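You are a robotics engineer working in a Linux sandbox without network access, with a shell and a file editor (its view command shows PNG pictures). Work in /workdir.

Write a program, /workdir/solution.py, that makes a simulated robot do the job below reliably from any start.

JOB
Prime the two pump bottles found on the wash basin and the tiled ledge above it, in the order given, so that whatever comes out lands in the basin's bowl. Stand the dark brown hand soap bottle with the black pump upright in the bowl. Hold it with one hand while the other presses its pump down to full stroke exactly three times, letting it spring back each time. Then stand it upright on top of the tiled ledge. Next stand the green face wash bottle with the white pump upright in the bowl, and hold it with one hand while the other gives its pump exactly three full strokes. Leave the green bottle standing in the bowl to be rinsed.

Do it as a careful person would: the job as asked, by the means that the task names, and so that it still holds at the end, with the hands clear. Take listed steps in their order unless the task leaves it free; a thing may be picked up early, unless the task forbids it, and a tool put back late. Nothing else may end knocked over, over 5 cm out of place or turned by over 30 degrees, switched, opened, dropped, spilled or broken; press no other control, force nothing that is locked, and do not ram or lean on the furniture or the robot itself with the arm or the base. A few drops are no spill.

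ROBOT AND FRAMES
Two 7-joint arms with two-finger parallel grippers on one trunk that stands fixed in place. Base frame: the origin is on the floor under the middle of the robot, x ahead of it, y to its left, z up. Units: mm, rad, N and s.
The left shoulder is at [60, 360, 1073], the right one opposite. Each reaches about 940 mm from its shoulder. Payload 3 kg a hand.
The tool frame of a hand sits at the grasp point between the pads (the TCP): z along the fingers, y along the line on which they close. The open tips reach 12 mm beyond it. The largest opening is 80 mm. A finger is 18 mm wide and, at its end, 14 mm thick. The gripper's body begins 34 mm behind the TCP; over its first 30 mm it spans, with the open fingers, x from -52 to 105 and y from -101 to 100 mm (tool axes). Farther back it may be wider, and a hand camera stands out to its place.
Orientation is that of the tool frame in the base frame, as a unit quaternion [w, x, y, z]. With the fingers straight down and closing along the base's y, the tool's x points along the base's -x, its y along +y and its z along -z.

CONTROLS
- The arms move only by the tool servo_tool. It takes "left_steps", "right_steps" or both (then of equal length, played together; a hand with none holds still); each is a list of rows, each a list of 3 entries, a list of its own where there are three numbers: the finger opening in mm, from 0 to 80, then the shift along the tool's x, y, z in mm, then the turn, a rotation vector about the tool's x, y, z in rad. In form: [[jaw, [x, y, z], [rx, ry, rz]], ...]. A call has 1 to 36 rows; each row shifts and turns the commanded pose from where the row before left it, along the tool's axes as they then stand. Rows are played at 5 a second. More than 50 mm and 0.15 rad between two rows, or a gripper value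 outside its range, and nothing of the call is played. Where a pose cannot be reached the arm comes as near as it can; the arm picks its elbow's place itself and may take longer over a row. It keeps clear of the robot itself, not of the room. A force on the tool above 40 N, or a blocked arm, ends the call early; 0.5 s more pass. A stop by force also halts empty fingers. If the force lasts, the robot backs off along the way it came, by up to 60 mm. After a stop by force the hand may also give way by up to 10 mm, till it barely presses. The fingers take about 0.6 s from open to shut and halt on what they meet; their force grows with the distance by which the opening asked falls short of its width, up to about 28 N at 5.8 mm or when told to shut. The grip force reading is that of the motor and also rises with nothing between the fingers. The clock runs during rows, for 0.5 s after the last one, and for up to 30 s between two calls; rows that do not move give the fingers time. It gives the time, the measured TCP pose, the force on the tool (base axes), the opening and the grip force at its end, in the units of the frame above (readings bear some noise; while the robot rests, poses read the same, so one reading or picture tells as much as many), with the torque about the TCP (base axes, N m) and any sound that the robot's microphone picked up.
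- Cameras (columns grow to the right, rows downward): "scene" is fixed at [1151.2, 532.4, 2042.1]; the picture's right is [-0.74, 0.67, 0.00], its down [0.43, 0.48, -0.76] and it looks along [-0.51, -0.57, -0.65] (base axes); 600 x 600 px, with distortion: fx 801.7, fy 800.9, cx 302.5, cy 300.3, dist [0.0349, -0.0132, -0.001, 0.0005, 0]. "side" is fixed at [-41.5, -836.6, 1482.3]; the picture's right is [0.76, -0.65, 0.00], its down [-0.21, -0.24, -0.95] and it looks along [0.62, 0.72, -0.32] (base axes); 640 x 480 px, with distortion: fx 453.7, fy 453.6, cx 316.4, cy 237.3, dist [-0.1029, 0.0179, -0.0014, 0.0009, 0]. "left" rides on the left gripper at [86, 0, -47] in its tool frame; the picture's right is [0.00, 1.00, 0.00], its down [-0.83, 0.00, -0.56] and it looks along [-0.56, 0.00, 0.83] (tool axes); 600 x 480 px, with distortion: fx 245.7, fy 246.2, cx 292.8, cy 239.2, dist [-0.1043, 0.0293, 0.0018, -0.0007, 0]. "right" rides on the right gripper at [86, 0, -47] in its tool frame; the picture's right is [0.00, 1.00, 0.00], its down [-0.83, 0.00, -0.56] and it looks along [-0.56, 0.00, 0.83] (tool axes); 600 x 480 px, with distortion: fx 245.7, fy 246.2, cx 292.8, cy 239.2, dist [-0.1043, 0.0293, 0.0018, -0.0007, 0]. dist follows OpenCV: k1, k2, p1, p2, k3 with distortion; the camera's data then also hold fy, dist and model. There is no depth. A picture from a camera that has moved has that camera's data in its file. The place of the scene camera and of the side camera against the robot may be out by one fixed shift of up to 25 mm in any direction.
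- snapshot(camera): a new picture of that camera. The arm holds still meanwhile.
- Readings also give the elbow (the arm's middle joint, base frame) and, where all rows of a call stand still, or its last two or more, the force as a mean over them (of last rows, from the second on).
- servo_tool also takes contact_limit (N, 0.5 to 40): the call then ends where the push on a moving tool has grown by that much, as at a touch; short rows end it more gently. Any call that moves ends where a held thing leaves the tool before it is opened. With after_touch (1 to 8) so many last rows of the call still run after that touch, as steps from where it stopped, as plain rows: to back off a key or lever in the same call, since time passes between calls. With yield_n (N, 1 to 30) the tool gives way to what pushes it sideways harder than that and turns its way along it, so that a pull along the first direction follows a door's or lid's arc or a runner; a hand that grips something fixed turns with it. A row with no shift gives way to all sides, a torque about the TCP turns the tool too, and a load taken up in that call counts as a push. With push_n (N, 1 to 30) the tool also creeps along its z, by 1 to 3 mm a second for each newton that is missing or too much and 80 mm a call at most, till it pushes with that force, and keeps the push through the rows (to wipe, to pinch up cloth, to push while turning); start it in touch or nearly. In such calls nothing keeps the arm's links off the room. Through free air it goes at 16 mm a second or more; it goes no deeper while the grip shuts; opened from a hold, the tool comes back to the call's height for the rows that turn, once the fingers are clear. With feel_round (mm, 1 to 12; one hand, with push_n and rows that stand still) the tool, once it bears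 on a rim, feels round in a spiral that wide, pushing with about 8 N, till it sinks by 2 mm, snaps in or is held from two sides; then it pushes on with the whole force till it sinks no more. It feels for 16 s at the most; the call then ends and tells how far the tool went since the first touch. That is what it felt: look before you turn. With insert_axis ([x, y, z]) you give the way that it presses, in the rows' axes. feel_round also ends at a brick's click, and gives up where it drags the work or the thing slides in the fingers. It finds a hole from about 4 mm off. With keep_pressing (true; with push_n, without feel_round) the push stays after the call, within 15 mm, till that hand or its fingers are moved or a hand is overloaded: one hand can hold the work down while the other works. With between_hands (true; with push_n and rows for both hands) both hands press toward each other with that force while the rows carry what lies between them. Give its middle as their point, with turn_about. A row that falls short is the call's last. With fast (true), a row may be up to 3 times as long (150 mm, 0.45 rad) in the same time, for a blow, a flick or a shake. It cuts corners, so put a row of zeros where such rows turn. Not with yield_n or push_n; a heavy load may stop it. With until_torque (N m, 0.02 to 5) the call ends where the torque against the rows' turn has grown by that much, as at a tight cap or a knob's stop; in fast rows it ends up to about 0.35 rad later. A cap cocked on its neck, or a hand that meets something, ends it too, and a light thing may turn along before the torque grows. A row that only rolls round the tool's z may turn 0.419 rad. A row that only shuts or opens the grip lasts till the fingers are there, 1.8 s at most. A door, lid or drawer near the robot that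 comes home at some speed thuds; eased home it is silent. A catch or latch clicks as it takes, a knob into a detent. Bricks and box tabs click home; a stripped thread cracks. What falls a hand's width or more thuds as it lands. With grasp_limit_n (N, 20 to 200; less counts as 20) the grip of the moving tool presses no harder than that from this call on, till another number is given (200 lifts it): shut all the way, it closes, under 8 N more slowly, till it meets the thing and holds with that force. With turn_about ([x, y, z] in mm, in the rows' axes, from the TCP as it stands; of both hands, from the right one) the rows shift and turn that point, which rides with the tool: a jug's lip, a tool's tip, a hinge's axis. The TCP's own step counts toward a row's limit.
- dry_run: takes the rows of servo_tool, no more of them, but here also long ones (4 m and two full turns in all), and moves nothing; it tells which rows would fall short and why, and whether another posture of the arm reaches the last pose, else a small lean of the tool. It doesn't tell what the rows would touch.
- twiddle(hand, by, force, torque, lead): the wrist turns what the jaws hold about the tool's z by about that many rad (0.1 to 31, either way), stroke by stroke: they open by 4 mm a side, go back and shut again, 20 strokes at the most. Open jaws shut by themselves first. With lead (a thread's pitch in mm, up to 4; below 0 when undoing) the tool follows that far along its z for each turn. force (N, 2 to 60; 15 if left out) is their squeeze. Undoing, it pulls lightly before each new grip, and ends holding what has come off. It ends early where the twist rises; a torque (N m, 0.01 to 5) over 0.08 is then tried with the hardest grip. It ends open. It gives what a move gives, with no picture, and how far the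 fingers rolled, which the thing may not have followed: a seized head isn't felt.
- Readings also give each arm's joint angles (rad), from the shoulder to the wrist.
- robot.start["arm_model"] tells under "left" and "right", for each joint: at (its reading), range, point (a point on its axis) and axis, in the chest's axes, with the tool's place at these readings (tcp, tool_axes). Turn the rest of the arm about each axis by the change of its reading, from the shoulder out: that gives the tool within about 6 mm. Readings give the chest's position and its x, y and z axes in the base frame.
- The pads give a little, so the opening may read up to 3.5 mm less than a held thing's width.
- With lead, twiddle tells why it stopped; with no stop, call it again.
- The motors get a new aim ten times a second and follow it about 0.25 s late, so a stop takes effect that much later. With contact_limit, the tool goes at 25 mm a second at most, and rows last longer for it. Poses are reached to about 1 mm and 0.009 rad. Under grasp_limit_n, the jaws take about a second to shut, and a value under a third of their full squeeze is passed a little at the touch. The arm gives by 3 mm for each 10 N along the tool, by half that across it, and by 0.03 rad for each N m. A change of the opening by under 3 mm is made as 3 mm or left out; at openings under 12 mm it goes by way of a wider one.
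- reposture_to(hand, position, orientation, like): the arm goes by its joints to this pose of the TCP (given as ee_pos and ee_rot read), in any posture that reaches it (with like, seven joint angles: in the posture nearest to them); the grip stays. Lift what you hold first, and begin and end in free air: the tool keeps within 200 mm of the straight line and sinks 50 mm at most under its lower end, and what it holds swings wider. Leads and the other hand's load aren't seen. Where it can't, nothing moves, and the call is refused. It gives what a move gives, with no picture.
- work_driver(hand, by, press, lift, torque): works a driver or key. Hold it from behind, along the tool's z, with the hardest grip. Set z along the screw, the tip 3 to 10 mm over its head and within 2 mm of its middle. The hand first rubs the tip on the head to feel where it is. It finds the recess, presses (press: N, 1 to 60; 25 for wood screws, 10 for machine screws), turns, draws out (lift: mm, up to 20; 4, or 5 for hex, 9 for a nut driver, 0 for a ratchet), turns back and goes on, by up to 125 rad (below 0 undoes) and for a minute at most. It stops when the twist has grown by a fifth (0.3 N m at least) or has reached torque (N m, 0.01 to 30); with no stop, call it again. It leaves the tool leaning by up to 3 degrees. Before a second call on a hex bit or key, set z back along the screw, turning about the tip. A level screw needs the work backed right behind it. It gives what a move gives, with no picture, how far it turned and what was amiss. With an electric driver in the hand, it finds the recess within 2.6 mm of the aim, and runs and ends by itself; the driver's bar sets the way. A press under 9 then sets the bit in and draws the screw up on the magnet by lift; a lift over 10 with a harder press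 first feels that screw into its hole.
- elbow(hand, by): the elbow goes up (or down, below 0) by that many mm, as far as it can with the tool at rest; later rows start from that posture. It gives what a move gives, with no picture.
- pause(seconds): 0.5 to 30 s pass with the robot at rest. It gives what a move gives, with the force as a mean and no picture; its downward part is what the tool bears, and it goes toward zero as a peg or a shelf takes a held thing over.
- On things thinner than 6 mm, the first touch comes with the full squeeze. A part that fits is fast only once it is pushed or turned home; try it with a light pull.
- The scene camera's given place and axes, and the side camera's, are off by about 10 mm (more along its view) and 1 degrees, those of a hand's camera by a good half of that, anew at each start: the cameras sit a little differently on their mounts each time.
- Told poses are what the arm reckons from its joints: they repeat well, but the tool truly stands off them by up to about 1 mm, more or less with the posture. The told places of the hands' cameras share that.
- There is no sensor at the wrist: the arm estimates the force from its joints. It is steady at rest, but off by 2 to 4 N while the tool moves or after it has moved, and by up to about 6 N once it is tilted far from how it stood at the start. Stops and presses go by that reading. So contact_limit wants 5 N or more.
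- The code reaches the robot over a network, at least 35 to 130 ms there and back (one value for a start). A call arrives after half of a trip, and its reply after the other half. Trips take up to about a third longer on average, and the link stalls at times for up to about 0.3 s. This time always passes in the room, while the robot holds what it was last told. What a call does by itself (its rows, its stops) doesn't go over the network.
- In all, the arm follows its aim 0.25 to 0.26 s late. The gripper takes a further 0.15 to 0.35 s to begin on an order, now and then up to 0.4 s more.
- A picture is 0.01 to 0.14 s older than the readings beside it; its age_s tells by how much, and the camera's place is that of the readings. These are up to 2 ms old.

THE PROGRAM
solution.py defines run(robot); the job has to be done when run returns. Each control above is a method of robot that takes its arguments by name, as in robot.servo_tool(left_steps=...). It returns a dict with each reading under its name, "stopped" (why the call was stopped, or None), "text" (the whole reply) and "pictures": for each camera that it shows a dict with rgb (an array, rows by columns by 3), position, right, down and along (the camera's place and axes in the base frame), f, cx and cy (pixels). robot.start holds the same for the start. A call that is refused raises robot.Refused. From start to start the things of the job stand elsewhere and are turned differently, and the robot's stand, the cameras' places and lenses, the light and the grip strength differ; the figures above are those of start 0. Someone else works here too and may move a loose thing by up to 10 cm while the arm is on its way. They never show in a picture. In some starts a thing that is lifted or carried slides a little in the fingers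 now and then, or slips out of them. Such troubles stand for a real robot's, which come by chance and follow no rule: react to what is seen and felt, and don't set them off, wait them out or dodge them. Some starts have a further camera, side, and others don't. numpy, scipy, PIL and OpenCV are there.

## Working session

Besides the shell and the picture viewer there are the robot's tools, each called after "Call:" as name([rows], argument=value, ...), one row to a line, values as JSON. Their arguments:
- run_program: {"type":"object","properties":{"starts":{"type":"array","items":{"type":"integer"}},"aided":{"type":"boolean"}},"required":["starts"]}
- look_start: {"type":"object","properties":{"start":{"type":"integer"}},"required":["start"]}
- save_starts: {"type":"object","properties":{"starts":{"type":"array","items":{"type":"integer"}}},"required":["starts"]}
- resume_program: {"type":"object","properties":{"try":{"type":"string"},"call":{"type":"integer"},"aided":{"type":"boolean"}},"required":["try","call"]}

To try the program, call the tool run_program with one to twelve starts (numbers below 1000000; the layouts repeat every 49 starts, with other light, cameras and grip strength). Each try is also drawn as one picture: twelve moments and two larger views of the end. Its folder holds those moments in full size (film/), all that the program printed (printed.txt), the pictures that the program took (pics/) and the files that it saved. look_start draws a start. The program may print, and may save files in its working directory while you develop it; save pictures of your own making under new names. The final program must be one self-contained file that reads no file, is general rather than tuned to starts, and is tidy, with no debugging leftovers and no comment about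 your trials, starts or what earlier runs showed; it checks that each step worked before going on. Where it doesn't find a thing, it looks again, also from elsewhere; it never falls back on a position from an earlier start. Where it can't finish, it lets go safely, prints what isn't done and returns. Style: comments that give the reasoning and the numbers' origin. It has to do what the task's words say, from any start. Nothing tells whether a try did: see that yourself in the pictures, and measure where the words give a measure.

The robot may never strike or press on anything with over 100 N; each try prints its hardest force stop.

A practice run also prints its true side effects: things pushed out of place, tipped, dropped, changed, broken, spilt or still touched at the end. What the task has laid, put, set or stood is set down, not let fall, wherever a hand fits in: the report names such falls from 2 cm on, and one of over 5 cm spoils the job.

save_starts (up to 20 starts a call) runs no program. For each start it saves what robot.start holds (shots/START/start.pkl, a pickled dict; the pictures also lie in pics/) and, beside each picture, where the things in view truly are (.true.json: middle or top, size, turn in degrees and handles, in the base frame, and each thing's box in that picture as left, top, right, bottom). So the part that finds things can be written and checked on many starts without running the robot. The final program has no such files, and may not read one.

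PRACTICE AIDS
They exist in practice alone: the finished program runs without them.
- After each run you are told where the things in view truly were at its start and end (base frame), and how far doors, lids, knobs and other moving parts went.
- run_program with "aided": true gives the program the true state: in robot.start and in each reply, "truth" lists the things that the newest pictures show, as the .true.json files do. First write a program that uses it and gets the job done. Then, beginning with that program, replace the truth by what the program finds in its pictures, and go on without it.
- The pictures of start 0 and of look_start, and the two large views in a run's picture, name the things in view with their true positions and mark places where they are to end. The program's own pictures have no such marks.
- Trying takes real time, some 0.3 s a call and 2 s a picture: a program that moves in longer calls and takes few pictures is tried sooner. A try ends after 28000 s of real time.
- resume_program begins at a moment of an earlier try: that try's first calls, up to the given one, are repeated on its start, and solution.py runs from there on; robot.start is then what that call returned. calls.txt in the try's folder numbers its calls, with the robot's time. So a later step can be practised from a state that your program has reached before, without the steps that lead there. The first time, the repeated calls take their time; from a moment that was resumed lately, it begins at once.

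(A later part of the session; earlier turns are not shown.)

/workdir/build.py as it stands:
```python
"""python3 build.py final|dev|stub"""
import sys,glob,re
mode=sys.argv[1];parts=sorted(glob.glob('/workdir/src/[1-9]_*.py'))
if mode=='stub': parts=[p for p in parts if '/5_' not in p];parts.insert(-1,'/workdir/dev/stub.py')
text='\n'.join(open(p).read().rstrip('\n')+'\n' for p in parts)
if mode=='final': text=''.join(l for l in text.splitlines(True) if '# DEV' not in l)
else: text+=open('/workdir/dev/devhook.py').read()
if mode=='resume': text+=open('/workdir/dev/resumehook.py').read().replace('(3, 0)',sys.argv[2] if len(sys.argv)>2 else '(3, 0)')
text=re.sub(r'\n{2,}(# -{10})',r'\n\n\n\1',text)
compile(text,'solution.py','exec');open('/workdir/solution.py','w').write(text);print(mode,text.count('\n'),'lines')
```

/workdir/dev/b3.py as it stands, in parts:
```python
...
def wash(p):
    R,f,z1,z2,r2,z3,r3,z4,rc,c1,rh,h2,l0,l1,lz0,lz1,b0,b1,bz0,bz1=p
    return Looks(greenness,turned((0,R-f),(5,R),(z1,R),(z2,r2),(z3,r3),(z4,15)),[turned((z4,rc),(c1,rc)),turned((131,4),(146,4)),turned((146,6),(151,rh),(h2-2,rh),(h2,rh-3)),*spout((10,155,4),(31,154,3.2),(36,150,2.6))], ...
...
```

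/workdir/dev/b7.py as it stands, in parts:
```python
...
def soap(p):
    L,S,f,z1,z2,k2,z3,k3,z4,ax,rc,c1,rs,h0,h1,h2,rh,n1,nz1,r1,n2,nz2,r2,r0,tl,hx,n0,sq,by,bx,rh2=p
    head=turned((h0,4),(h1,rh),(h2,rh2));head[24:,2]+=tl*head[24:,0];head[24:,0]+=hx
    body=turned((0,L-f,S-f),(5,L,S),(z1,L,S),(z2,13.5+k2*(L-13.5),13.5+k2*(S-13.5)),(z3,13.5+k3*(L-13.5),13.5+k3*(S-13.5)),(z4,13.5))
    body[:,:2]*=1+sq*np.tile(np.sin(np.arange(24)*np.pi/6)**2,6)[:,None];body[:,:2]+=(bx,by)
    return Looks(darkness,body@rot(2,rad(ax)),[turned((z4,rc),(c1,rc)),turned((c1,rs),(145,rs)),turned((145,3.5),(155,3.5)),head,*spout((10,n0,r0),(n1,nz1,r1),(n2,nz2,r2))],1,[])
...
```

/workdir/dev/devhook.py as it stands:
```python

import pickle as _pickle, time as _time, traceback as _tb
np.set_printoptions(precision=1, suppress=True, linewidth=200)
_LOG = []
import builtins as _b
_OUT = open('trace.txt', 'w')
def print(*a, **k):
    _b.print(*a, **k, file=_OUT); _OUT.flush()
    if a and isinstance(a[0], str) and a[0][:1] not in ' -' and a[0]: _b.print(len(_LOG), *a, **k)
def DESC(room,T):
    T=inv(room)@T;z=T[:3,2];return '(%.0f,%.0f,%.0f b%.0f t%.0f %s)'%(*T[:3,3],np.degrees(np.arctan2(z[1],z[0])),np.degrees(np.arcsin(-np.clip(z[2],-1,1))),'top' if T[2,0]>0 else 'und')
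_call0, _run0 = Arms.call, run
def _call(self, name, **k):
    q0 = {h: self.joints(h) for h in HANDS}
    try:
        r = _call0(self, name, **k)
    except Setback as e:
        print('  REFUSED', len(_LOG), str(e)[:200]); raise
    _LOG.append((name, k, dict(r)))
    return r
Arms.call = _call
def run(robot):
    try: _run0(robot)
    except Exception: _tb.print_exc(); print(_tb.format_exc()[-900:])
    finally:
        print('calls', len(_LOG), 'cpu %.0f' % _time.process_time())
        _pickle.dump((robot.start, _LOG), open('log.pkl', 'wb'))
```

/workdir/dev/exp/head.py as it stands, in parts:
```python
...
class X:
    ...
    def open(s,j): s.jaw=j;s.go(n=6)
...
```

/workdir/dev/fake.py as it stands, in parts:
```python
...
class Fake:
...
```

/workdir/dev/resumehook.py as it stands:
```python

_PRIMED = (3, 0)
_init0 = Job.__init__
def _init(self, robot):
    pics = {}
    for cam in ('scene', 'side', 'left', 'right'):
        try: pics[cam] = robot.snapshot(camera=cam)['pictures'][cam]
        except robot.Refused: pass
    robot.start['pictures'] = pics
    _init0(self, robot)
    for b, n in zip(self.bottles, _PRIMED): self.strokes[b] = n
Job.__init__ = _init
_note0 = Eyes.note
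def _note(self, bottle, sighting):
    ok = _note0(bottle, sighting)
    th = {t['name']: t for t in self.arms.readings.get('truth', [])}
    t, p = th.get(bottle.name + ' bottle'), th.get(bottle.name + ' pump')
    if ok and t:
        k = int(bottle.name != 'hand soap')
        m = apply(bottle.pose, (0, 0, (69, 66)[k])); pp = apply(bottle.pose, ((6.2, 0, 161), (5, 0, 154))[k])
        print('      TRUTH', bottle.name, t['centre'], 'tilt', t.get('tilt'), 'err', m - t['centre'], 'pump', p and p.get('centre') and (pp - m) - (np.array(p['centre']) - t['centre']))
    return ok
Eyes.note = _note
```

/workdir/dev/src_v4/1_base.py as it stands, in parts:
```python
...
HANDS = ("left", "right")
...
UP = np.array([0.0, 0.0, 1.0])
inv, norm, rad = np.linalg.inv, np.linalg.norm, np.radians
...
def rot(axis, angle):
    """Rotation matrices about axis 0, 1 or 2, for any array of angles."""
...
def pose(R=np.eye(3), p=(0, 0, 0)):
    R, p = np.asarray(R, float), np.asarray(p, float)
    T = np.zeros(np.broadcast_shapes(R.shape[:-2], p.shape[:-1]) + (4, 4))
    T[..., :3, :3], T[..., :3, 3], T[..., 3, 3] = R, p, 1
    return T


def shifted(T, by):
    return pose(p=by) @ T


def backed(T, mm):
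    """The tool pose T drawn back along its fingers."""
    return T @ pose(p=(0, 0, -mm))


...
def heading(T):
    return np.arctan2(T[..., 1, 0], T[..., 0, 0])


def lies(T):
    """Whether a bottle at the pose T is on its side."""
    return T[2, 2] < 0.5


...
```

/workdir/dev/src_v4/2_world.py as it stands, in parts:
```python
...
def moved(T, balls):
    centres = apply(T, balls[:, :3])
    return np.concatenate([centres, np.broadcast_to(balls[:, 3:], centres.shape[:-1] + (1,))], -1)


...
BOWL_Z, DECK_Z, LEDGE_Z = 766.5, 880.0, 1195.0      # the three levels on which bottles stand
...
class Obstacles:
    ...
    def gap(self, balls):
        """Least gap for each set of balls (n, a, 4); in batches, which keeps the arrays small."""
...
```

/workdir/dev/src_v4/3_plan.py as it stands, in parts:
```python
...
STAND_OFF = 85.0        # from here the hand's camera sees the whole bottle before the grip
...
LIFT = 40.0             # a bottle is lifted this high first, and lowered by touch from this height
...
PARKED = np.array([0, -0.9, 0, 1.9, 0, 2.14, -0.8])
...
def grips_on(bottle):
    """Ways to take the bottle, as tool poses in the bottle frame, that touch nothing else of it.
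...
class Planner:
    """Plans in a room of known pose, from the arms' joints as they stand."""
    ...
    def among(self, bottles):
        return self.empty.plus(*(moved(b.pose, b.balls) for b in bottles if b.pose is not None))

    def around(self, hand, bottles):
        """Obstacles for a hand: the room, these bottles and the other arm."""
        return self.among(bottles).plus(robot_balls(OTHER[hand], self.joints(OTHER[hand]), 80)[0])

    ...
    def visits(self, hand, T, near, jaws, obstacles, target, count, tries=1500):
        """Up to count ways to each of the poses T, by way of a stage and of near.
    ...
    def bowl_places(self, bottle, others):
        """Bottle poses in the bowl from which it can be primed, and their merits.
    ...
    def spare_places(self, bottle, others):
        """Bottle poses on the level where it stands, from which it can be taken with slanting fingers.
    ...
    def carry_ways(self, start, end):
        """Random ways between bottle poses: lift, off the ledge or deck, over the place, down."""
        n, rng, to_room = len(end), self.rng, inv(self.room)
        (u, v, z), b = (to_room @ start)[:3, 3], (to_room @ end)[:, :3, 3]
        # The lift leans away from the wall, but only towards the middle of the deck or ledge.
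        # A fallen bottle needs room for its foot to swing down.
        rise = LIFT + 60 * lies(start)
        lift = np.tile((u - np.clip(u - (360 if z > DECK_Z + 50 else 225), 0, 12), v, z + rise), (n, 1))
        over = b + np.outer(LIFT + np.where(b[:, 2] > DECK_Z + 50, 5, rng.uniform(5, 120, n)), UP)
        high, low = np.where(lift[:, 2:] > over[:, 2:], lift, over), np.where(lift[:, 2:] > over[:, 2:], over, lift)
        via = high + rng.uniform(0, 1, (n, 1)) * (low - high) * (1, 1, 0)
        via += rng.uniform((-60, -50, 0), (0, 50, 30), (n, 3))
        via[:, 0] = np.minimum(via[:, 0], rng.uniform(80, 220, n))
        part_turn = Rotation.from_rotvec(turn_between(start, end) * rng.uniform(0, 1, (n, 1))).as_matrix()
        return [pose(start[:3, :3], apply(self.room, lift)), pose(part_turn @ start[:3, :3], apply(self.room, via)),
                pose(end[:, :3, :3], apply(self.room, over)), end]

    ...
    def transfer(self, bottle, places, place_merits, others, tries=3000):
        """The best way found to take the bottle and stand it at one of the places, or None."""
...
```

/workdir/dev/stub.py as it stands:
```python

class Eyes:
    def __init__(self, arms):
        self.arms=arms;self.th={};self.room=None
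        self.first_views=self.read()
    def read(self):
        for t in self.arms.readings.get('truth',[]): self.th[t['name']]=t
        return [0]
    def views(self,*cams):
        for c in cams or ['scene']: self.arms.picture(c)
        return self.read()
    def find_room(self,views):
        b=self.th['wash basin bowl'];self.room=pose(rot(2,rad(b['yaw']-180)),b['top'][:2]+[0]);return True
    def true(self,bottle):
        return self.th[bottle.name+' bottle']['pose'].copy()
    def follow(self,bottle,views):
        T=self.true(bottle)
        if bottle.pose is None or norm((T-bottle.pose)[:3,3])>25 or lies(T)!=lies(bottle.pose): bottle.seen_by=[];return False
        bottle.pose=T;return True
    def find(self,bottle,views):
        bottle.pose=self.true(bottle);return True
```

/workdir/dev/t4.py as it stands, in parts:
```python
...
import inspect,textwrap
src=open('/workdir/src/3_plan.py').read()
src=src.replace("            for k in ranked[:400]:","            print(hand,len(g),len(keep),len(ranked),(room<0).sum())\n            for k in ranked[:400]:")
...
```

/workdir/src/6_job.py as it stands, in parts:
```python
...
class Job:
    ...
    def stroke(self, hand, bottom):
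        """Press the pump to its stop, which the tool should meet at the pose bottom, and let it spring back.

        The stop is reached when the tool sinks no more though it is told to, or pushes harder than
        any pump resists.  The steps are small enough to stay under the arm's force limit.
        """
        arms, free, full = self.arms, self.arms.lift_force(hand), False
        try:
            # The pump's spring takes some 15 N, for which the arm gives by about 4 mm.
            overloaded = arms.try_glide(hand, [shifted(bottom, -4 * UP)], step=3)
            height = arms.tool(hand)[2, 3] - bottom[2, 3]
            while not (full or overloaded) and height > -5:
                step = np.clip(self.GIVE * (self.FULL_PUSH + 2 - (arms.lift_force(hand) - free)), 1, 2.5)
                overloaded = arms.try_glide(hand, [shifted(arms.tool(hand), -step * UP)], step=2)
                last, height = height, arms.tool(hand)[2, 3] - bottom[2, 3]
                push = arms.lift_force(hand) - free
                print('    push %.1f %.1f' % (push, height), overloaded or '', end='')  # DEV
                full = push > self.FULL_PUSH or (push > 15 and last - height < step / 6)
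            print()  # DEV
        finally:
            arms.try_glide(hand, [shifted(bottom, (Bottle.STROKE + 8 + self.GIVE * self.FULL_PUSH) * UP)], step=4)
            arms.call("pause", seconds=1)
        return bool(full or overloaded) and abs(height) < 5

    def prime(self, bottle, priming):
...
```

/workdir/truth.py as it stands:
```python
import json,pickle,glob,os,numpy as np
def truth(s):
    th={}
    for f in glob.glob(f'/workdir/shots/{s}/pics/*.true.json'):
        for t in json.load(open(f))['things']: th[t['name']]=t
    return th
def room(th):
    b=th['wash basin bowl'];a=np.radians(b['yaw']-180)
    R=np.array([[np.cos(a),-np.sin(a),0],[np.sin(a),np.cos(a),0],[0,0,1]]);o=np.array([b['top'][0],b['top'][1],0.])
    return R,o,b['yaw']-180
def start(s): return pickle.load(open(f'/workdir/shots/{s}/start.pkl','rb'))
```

```bash
cd /workdir; cat > dev/hem.py <<'E'
"""why no transfer: python3 dev/hem.py layout u v nozzle"""
import sys;A=sys.argv[1:];sys.argv=sys.argv[:1]
exec(open('/workdir/dev/fake.py').read().split("if __name__")[0])
f=Fake(int(A[0]));rng=np.random.default_rng(1);soap,wash=f.B
pl=Planner(f.room,lambda h:PARKED,rng);bowl=pl.bowl_places(soap,[wash])
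for k in range(1,len(A),3):
    u,v,n=map(float,A[k:k+3]);soap.pose=f.room@pose(rot(2,rad(n)),(u,v,DECK_Z))
    g=grips_on(soap);T=soap.pose@g.tool
    lift=shifted(soap.pose,20*UP)
    print((u,v,n),'own gap %.1f'%pl.empty.gap(moved(lift[None],soap.balls))[0],[len(pl.visits(h,T,backed(T,STAND_OFF),g.jaw,pl.around(h,[wash]),moved(soap.pose,soap.balls),2,2500).index) for h in HANDS],end=' ')
    tr=pl.transfer(soap,*bowl,[wash]);print(tr and (tr.hand,round(tr.merit),tr.visit.jaw,DESC(f.room,tr.visit.way[-1])),flush=True)
E
OMP_NUM_THREADS=1 python3 dev/hem.py 19 219 -42 71 219 -40 71 221 -38 71 221 -38 60 221 -38 80 228 -48 96
```

```text
(219.0, -42.0, 71.0) own gap 1.5 [83, 77] None
(219.0, -40.0, 71.0) own gap -0.4 [61, 64] None
(221.0, -38.0, 71.0) own gap -2.8 [54, 48] None
(221.0, -38.0, 60.0) own gap -1.7 [57, 56] None
(221.0, -38.0, 80.0) own gap -3.5 [56, 58] None
(228.0, -48.0, 96.0) own gap 4.1 [68, 70] ('right', 107, np.float64(38.0), '(226,-49,1014 b36 t50 top)')
```

```bash
cd /workdir; for s in 214 216 217 218 219 220 221 222 223 224 225; do echo "== $s"; grep -h "^-- \|SPARE\|Setback\|lifted\|down\|sunk\|stands\|  grip" runs/019_start$s/trace.txt | tr '\n' ' ' | sed 's/-- /\n/g; s/stopped in row [0-9]* ([a-z]*/st/g; s/  */ /g; s/\[[^]]*\] \[[^]]*\]//g' | cut -c1-290; echo; done
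```

```text
== 214

move hand soap right m111 (216,-48,1014 b50 t40 top) (-32,54,900 b40 t40 top) 28.4 Setback: the hand soap bottle isn't as it seemed from afar SPARE Setback: no way was found to take the hand soap bottle 
move hand soap right m106 (216,-47,1014 b50 t30 top) (-32,53,900 b50 t30 top) 83.0 grip right 58.0 28.3 25.0  lifted 28.3 leg 28.3 leg 28.3 down st -0.9 28.3 
prime right m143 (-32,50,899 b110 t10 und) (-33,52,936 b140 t90 und) 173.9 grip right 58 27.8 24.6  
move hand soap right m128 (-36,50,900 b50 t30 top) (343,-301,1328 b30 t30 top) 259.9 grip right 58.0 28.3 25.2  lifted 28.3 leg 28.3 leg 28.3 down st -0.3 28.3 
move face wash left m118 (400,65,1321 b35 t30 top) (9,-82,892 b60 t30 top) 322.8 grip left 58.0 27.6 24.8  lifted 27.6 leg 27.6 leg 27.6 down st 1.7 27.6 
prime left m140 (11,-79,892 b-90 t10 und) (11,-79,929 b90 t72 und) 389.3 grip left 58 27.8 24.8  

== 216
 try 2.23 try 2.15 try 1.84 try 1.69 try 1.63Setback: the left arm strays from the posture that was foreseen 
move hand soap left m101 (212,-101,1013 b30 t20 top) (-29,52,900 b100 t20 top) 26.2 grip left 58.0 28.8 27.7  lifted 23.8 down st 30.9 23.8 sunk None 0.2 Setback: the hand soap bottle slid in the fingers 
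move hand soap left m107 (211,-99,1013 b60 t10 top) (-29,52,899 b110 t10 top) 86.5 grip left 58.0 28.4 28.4  lifted 28.4 leg 28.4 leg 28.4 down st 0.2 28.4 
prime right m131 (-29,49,899 b101 t10 und) (-29,53,937 b-129 t55 top) 153.0 grip right 58 27.4 27.8  
move hand soap left m122 (-28,50,900 b111 t20 top) (345,217,1328 b80 t20 top) 236.3 grip left 58.0 28.4 27.4  lifted 28.4 leg 28.4 leg 28.4 down st 0.6 28.4 
move face wash left m115 (407,-82,1321 b-15 t20 top) (-38,-2,892 b130 t20 top) 289.4 grip left 58.0 28.1 27.5  lifted 28.1 leg 28.1 leg 28.1 down st -0.2 28.1 
prime left m133 (-39,2,892 b-119 t20 und) (-40,-1,929 b41 t55 top) 364.1 grip left 58 27.7 28.2  

== 217

move hand soap left m111 (257,-227,1014 b15 t30 top) (7,-80,900 b10 t30 top) 24.1 grip left 58.0 28.8 29.4  lifted 28.8 leg 28.8 leg 28.8 down st -0.2 28.8 
prime left m141 (7,-79,899 b-80 t10 und) (7,-79,937 b100 t72 top) 102.4 grip left 58 27.6 29.3  
move hand soap left m131 (5,-83,900 b20 t30 top) (343,239,1328 b20 t30 top) 185.1 grip left 58.0 28.2 28.9  lifted 28.2 leg 28.5 leg 28.5 down st 0.3 28.5 
move face wash right m118 (365,-57,1321 b60 t20 und) (-39,-2,892 b120 t20 und) 244.6 grip right 58.0 28.5 29.2  lifted 28.5 leg 28.5 leg 28.5 down st 0.4 28.5 
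prime left m134 (-37,2,892 b-120 t20 und) (-39,-1,929 b70 t55 und) 319.3 grip left 58 27.6 28.4  

== 218

move hand soap right m125 (210,-114,1014 b-45 t40 top) (-32,-54,900 b-20 t40 top) 25.9 grip right 58.0 27.7 38.9  lifted 27.7 leg 27.7 leg 27.4 down st 3.2 27.4 
prime left m146 (-30,-52,899 b-100 t10 und) (-31,-53,937 b80 t72 und) 111.5 grip left 58 27.9 39.3  
move hand soap right m130 (-33,-54,900 b-30 t40 top) (343,-279,1329 b-20 t40 top) 196.4 grip right 58.0 28.3 39.1  lifted 28.3 leg 28.3 leg 28.3 down st 1.1 28.3 
move face wash left m95 (381,137,1277 b40 t30 top) (-38,-5,848 b110 t30 top) 251.3 grip left 80.0 63.1 38.9  lifted 62.9 leg 62.3 leg 61.8 down st 6.3 61.8 stands? sank 0.2 4.9 sunk None -2.6 
prime left m143 (-40,3,892 b-115 t20 und) (-42,-0,929 b75 t55 und) 328.5 grip left 58 28.7 39.6  

== 219

move hand soap right m121 (211,-117,1014 b-50 t40 top) (-32,-54,900 b-35 t40 top) 31.1 grip right 58.0 28.6 38.9  lifted 28.6 leg 28.6 leg 28.6 down st 0.2 28.6 
prime left m142 (-29,-51,899 b-110 t10 und) (-30,-54,936 b80 t90 top) 106.8 grip left 58 28.2 39.4  
move hand soap right m128 (-33,-51,900 b-70 t20 top) (342,200,1328 b-0 t20 top) 198.4 grip right 58.0 28.4 39.4  lifted 28.4 leg 28.4 leg 28.4 down st -0.5 28.4 
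move face wash right m84 (393,-94,1321 b-50 t20 top) (7,-80,892 b-5 t20 top) 258.2 grip right 58.0 28.4 39.3  lifted 28.4 leg 28.4 leg 28.4 down st 0.8 28.4 
prime left m140 (8,-76,892 b-85 t10 und) (8,-79,928 b115 t90 top) 327.5 grip left 58 28.4 38.8  

== 220

move hand soap left m125 (199,-195,1013 b25 t20 top) (-39,-2,900 b120 t20 top) 25.1 grip left 58.0 27.7 28.7  lifted 27.7 leg 27.7 leg 27.7 down st -0.0 27.7 
prime left m138 (-38,4,900 b-110 t20 und) (-38,3,937 b70 t72 top) 98.6 grip left 58 28.3 29.1  
move hand soap left m129 (-38,-1,900 b120 t20 top) (344,217,1328 b70 t20 top) 180.0 grip left 58.0 27.7 28.9  lifted 27.7 leg 27.4 leg 27.4 down st 0.7 27.4 
move face wash right m118 (363,-152,1321 b60 t20 und) (-29,52,892 b110 t20 und) 233.5 grip right 58.0 28.1 29.1  lifted 28.1 leg 28.1 leg 27.7 down st 0.4 27.7 
prime right m128 (-32,52,892 b100 t10 und) (-32,55,929 b-130 t55 top) 305.3 grip right 58 28.1 29.0  

== 221

move hand soap left m72 (232,-41,1013 b50 t20 top) (10,77,900 b85 t20 top) 26.6 grip left 58.0 27.8 42.9  lifted 27.8 leg 27.8 leg 27.8 down st -0.3 27.8 
prime left m132 (9,76,899 b50 t10 top) (11,79,937 b-80 t55 top) 111.5 grip left 58 27.5 43.7  
move hand soap right m130 (9,77,900 b-15 t30 top) (342,140,1328 b0 t30 top) 196.3 grip right 58.0 27.7 43.0  lifted 27.7 leg 27.7 leg 27.7 down st -0.1 27.7 
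move face wash right m124 (366,-161,1321 b55 t30 top) (8,-79,892 b-35 t30 top) 248.6 grip right 58.0 28.3 42.5  lifted 28.3 leg 28.2 leg 28.2 down st 1.0 28.2 
prime left m140 (9,-76,892 b-75 t10 und) (10,-79,928 b85 t90 top) 322.9 grip left 58 27.7 42.9  

== 222

move hand soap left m109 (222,-92,1014 b-45 t40 top) (-41,2,900 b-70 t40 top) 25.9 grip left 58.0 27.7 26.4  lifted 27.7 leg 27.7 leg 27.7 down st 0.3 27.7 
prime left m140 (-38,3,900 b-100 t20 und) (-38,0,937 b90 t55 und) 92.0 grip left 58 27.7 25.6  
move hand soap left m128 (-39,3,900 b-90 t30 und) (344,-258,1328 b-60 t30 und) 176.8 grip left 58.0 28.6 25.5  lifted 28.6 leg 28.6 leg 28.6 down st 0.0 28.6 
move face wash left m117 (318,69,1321 b-60 t30 und) (-41,2,892 b-70 t30 und) 231.5 grip left 58.0 28.3 26.6  lifted 28.3 leg 28.3 leg 28.3 down st 1.0 28.3 
prime left m139 (-38,4,892 b-116 t20 und) (-40,1,929 b74 t55 und) 298.5 grip left 58 28.0 26.6  

== 223

move hand soap right m130 (230,-159,1014 b20 t30 top) (8,79,900 b20 t30 top) 27.7 Setback: the right arm strays from the posture that was foreseen 
move hand soap right m130 (230,-158,1014 b10 t40 top) (-32,54,900 b20 t40 top) 81.4 grip right 58.0 28.5 35.1  lifted 28.5 leg 28.5 leg 28.5 down st 0.6 28.5 
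prime right m144 (-32,51,899 b110 t10 und) (-33,53,936 b-50 t90 top) 147.1 grip right 58 27.8 34.9  
move hand soap right m121 (-36,52,900 b30 t40 top) (358,-300,1329 b10 t40 top) 232.9 grip right 58.0 27.7 35.0  lifted 27.7 leg 27.7 leg 27.7 down st -0.0 27.7 
move face wash left m123 (362,-78,1321 b-45 t30 und) (-28,57,892 b-130 t30 und) 291.3 grip left 58.0 27.4 34.9  lifted 27.4 leg 27.4 leg 27.4 down st 20.6 27.4 stands? sank 0.1 7.3 sunk None -1.8 
prime right m138 (-30,56,892 b100 t10 und) (-31,59,928 b-70 t90 top) 362.1 grip right 58 28.0 35.1  

== 224
 SPARE 
move hand soap left m111 (242,-228,1012 b10 t-0 top) (213,-192,1012 b50 t-0 top) 24.3 grip left 58.0 27.3 37.9  lifted 27.3 leg 27.3 leg 27.3 down st -0.2 27.3 
move hand soap right m117 (214,-190,1014 b-50 t30 top) (-43,-0,900 b10 t30 top) 97.8 grip right 58.0 28.5 38.4  lifted 28.5 leg 28.5 leg 28.5 down st 0.7 28.5 
prime left m135 (-41,1,900 b-110 t20 und) (-41,1,937 b70 t72 top) 159.5 grip left 58 27.7 38.0  
move hand soap right m117 (-44,-2,901 b-0 t50 top) (358,-300,1329 b-0 t50 top) 238.2 grip right 58.0 27.7 38.7  lifted 27.7 leg 27.7 leg 27.7 down st -0.7 27.7 
move face wash right m113 (348,-55,1321 b65 t30 und) (10,77,892 b90 t30 und) 290.4 grip right 58.0 27.7 37.6  lifted 27.7 leg 27.7 leg 27.7 down st 2.0 27.7 
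prime right m133 (9,76,892 b90 t10 und) (9,79,928 b-60 t90 top) 360.2 grip right 58 27.7 38.2  

== 225

move hand soap left m120 (208,-119,1013 b40 t20 top) (-29,52,900 b110 t20 top) 24.0 grip left 58.0 28.4 43.6  lifted 28.4 leg 28.4 leg 28.4 down st 0.5 28.4 
prime right m138 (-29,49,899 b95 t10 und) (-30,52,936 b-75 t90 top) 99.8 grip right 58 27.8 44.3  
move hand soap right m128 (-29,50,900 b105 t20 und) (359,-242,1328 b60 t20 und) 184.5 grip right 58.0 28.3 43.4  lifted 23.5 down st 19.6 23.5 sunk st 18.4 Setback: the hand soap bottle slid in the fingers 
move hand soap right m125 (-23,54,900 b105 t20 und) (344,-163,1328 b70 t20 und) 230.8 grip right 58.0 28.3 43.9  lifted 28.3 leg 27.7 leg 27.7 down st 0.8 27.8 
move face wash left m125 (318,147,1321 b30 t20 top) (-39,-2,892 b120 t20 top) 291.9 grip left 58.0 27.4 43.8  lifted 27.4 leg 27.4 leg 27.4 down st 3.5 27.4 
prime left m140 (-38,-0,892 b-120 t20 und) (-38,-1,929 b60 t72 top) 359.7 grip left 58 28.3 44.0  
```

```bash
cd /workdir; grep -v "try 0\|try 1\|fit face" runs/019_start214/trace.txt | head -24 | cut -c1-200;  grep "hand soap" runs/019_start214/trace.txt | head -5 | cut -c1-200
```

```text
  room [('sc', 57, 0), ('ri', 13, 16), ('le', 78, 16), ('si', 47, 0)]
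    try 2.03    fit hand soap  3709 1014:q1.04/709,3,115 757:q0.96/479,1,125 751:q1.13/1297,4,115 1371:q1.03/1018,3,105
    try 2.03    fit hand soap  3711 1013:q1.04/704,4,115 755:q0.98/471,2,120 751:q1.13/1298,5,115 1372:q1.03/1016,3,105
-- move hand soap right m111 (216,-48,1014 b50 t40 top) (-32,54,900 b40 t40 top) 28.4
  stage right off 0.01 merit 55
    fit hand soap  4590 274:q1.02/2752,7,25 1012:q1.05/673,2,0 1372:q1.02/1049,2,-5
    fit hand soap  3172 203:q0.97/3256,5,-180
Setback: the hand soap bottle isn't as it seemed from afar
    fit hand soap  4439 716:q1.07/1409,7,-180 985:q0.95/1232,9,-125 1008:q1.03/710,6,-175 1371:q1.02/1010,8,175
  SPARE
Setback: no way was found to take the hand soap bottle
    fit hand soap  4389 715:q1.06/1419,2,0 980:q0.97/1224,6,55 1011:q1.04/617,1,5 1372:q1.03/1014,2,-5
-- move hand soap right m106 (216,-47,1014 b50 t30 top) (-32,53,900 b50 t30 top) 83.0
  stage right off 0.03 merit 52
    fit hand soap  4771 286:q1.02/3014,3,0 1012:q1.06/587,2,0 1372:q1.02/1056,1,-5
    fit hand soap  3763 202:q0.91/4153,8,65
    fit hand soap  3043 160:q0.95/3203,2,-5
  grip right 58.0 28.3 25.0 [3.0, -2.3, -2.8] [ 1.6 -0.1  0. ]
  lifted 28.3
  leg 28.3  leg 28.3  down stopped in row 20 (r -0.9 28.3
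    fit hand soap  3385 200:q0.93/3654,2,0
    fit hand soap  5070 652:q1.06/1149,3,170 1017:q0.89/849,6,-5 1096:q0.91/1210,2,-5 1219:q1.01/1968,1,-5
-- prime right m143 (-32,50,899 b110 t10 und) (-33,52,936 b140 t90 und) 173.9
  stage right off 0.01 merit 53
    try 2.03    fit hand soap  3709 1014:q1.04/709,3,115 757:q0.96/479,1,125 751:q1.13/1297,4,115 1371:q1.03/1018,3,105
    try 2.03    fit hand soap  3711 1013:q1.04/704,4,115 755:q0.98/471,2,120 751:q1.13/1298,5,115 1372:q1.03/1016,3,105
    try 2.08    try 1.76    try 1.66    try 1.66    fit hand soap  4488 713:q1.07/1408,2,0 976:q0.97/1206,6,45 1012:q1.05/713,3,0 1371:q1.02/1053,2,-5
-- move hand soap right m111 (216,-48,1014 b50 t40 top) (-32,54,900 b40 t40 top) 28.4
    fit hand soap  4590 274:q1.02/2752,7,25 1012:q1.05/673,2,0 1372:q1.02/1049,2,-5
```

```bash
cd /workdir; python3 - <<'E'
def sub(p,old,new):
    s=open(p).read();assert s.count(old)==1,(p,old,s.count(old));open(p,'w').write(s.replace(old,new))
P='src/3_plan.py'
sub(P,'''        # The lift leans away from the wall, but only towards the middle of the deck or ledge.
        # A fallen bottle needs room for its foot to swing down.
        rise = LIFT + 60 * lies(start)
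        lift = np.tile((u - np.clip(u - (360 if z > DECK_Z + 50 else 225), 0, 12), v, z + rise), (n, 1))
''','''        # The lift leans away from the wall, but only towards the middle of the deck or ledge, and a little
        # to either side, to get away from the tap.  A fallen bottle needs room for its foot to swing down.
        outward, rise = np.clip(u - (360 if z > DECK_Z + 50 else 225), 0, 12), LIFT + 60 * lies(start)
        lift = np.outer(rng.uniform(-16, 16, n), (0, 1, 0)) + (u - outward, v, z + rise)
''')
J='src/6_job.py'
sub(J,'''        return bool(full or overloaded) and abs(height) < 5
''','''        # From a stop by force the arm gives way by some 4 mm before its height is read.
        return bool(full or overloaded) and -5 < height < (9 if overloaded else 5)
''')
E
OMP_NUM_THREADS=1 python3 dev/hem.py 19 219 -42 71 219 -40 71 221 -38 71 221 -38 60 221 -38 80 228 -48 96 221 -38 -100 221 -38 0 240 -40 180 200 -38 170 > /tmp/f1.txt &
OMP_NUM_THREADS=1 python3 dev/hem.py 25 219 -42 71 219 -40 71 221 -38 71 221 -38 60 221 -38 80 228 -48 96 221 -38 -100 221 -38 0 240 -40 180 200 -38 170 ; wait; cat /tmp/f1.txt
```

```text
(219.0, -42.0, 71.0) own gap 1.5 [74, 25] ('left', 89, np.float64(38.0), '(218,-43,1014 b41 t50 und)')
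(219.0, -40.0, 71.0) own gap -0.4 [61, 12] ('left', 85, np.float64(38.0), '(218,-42,1014 b51 t40 top)')
(221.0, -38.0, 71.0) own gap -2.8 [52, 20] ('left', 78, np.float64(38.0), '(220,-39,1014 b41 t50 und)')
(221.0, -38.0, 60.0) own gap -1.7 [51, 17] ('left', 78, np.float64(38.0), '(220,-39,1014 b40 t50 und)')
(221.0, -38.0, 80.0) own gap -3.5 [51, 17] ('left', 83, np.float64(38.0), '(219,-40,1014 b50 t30 top)')
(228.0, -48.0, 96.0) own gap 4.1 [82, 28] ('left', 104, np.float64(38.0), '(226,-49,1014 b36 t50 top)')
(221.0, -38.0, -100.0) own gap -3.5 [2, 0] None
(221.0, -38.0, 0.0) own gap 3.0 [49, 18] ('left', 87, np.float64(58.0), '(219,-40,1014 b50 t30 top)')
(240.0, -40.0, 180.0) own gap 0.5 [0, 0] None
(200.0, -38.0, 170.0) own gap 1.7 [21, 3] ('left', 86, np.float64(58.0), '(199,-40,1014 b70 t30 top)')
(219.0, -42.0, 71.0) own gap 1.5 [83, 77] ('right', 101, np.float64(38.0), '(217,-44,1014 b51 t30 und)')
(219.0, -40.0, 71.0) own gap -0.4 [67, 63] ('right', 96, np.float64(38.0), '(217,-42,1014 b51 t30 und)')
(221.0, -38.0, 71.0) own gap -2.8 [53, 51] ('left', 92, np.float64(38.0), '(219,-40,1013 b51 t20 top)')
(221.0, -38.0, 60.0) own gap -1.7 [58, 57] ('left', 94, np.float64(38.0), '(219,-40,1013 b50 t20 top)')
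(221.0, -38.0, 80.0) own gap -3.5 [62, 57] ('left', 90, np.float64(38.0), '(219,-40,1014 b50 t30 top)')
(228.0, -48.0, 96.0) own gap 4.1 [70, 69] ('right', 114, np.float64(38.0), '(226,-49,1014 b36 t50 und)')
(221.0, -38.0, -100.0) own gap -3.5 [10, 4] None
(221.0, -38.0, 0.0) own gap 3.0 [59, 56] ('left', 84, np.float64(58.0), '(220,-41,1013 b60 t10 top)')
(240.0, -40.0, 180.0) own gap 0.5 [0, 0] None
(200.0, -38.0, 170.0) own gap 1.7 [45, 58] ('right', 109, np.float64(58.0), '(199,-41,1013 b70 t20 top)')
```

```bash
cd /workdir; python3 build.py dev; cat > dev/cover.py <<'E'
"""share of random standing poses that can be taken: python3 dev/cover.py seed n"""
import sys;A=sys.argv[1:];sys.argv=sys.argv[:1]
exec(open('/workdir/dev/fake.py').read().split("if __name__")[0])
r=np.random.default_rng(int(A[0]));U=r.uniform
for k in range(int(A[1])):
    L=int(r.integers(49));f=Fake(L);soap,wash=f.B;pl=Planner(f.room,lambda h:PARKED,r)
    if k%2: soap.pose=f.room@pose(p=(345,-290 if (inv(f.room)@wash.pose)[1,3]>0 else 240,LEDGE_Z))
    b,o=(wash,soap) if k%2 else (soap,wash);P0=inv(f.room)@b.pose
    while True:
        a=U(0,7);P=shifted(P0,U(30,100)*np.array([np.cos(a),np.sin(a),0]))@pose(rot(2,U(-.5,.5)));u,v,z=P[:3,3]
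        if (u>315 if k%2 else u>190 and abs(v)<270) and pl.among([o]).gap(moved(shifted(f.room@P,8*UP)[None],b.balls))[0]>2: break
    b.pose=f.room@P;bowl=pl.bowl_places(b,[o]);out=[L,b.name,round(u),round(v),round(np.degrees(heading(P)))]
    for n in range(4):
        tr=pl.transfer(b,*bowl,[o])
        if tr: out.append('BOWL%.0f'%tr.merit);break
        tr=pl.transfer(b,*pl.spare_places(b,[o]),[o])
        if not tr: out.append('none');continue
        b.pose=tr.carry[-1]@inv(tr.tool);P=inv(f.room)@b.pose;out.append('v%.0f n%.0f m%.0f'%(P[1,3],np.degrees(heading(P)),tr.merit))
    print(*out,flush=True)
E
OMP_NUM_THREADS=1 nohup nice python3 dev/cover.py 1 120 > /tmp/cover1.txt 2>&1 &
```

```text
dev 1655 lines
```

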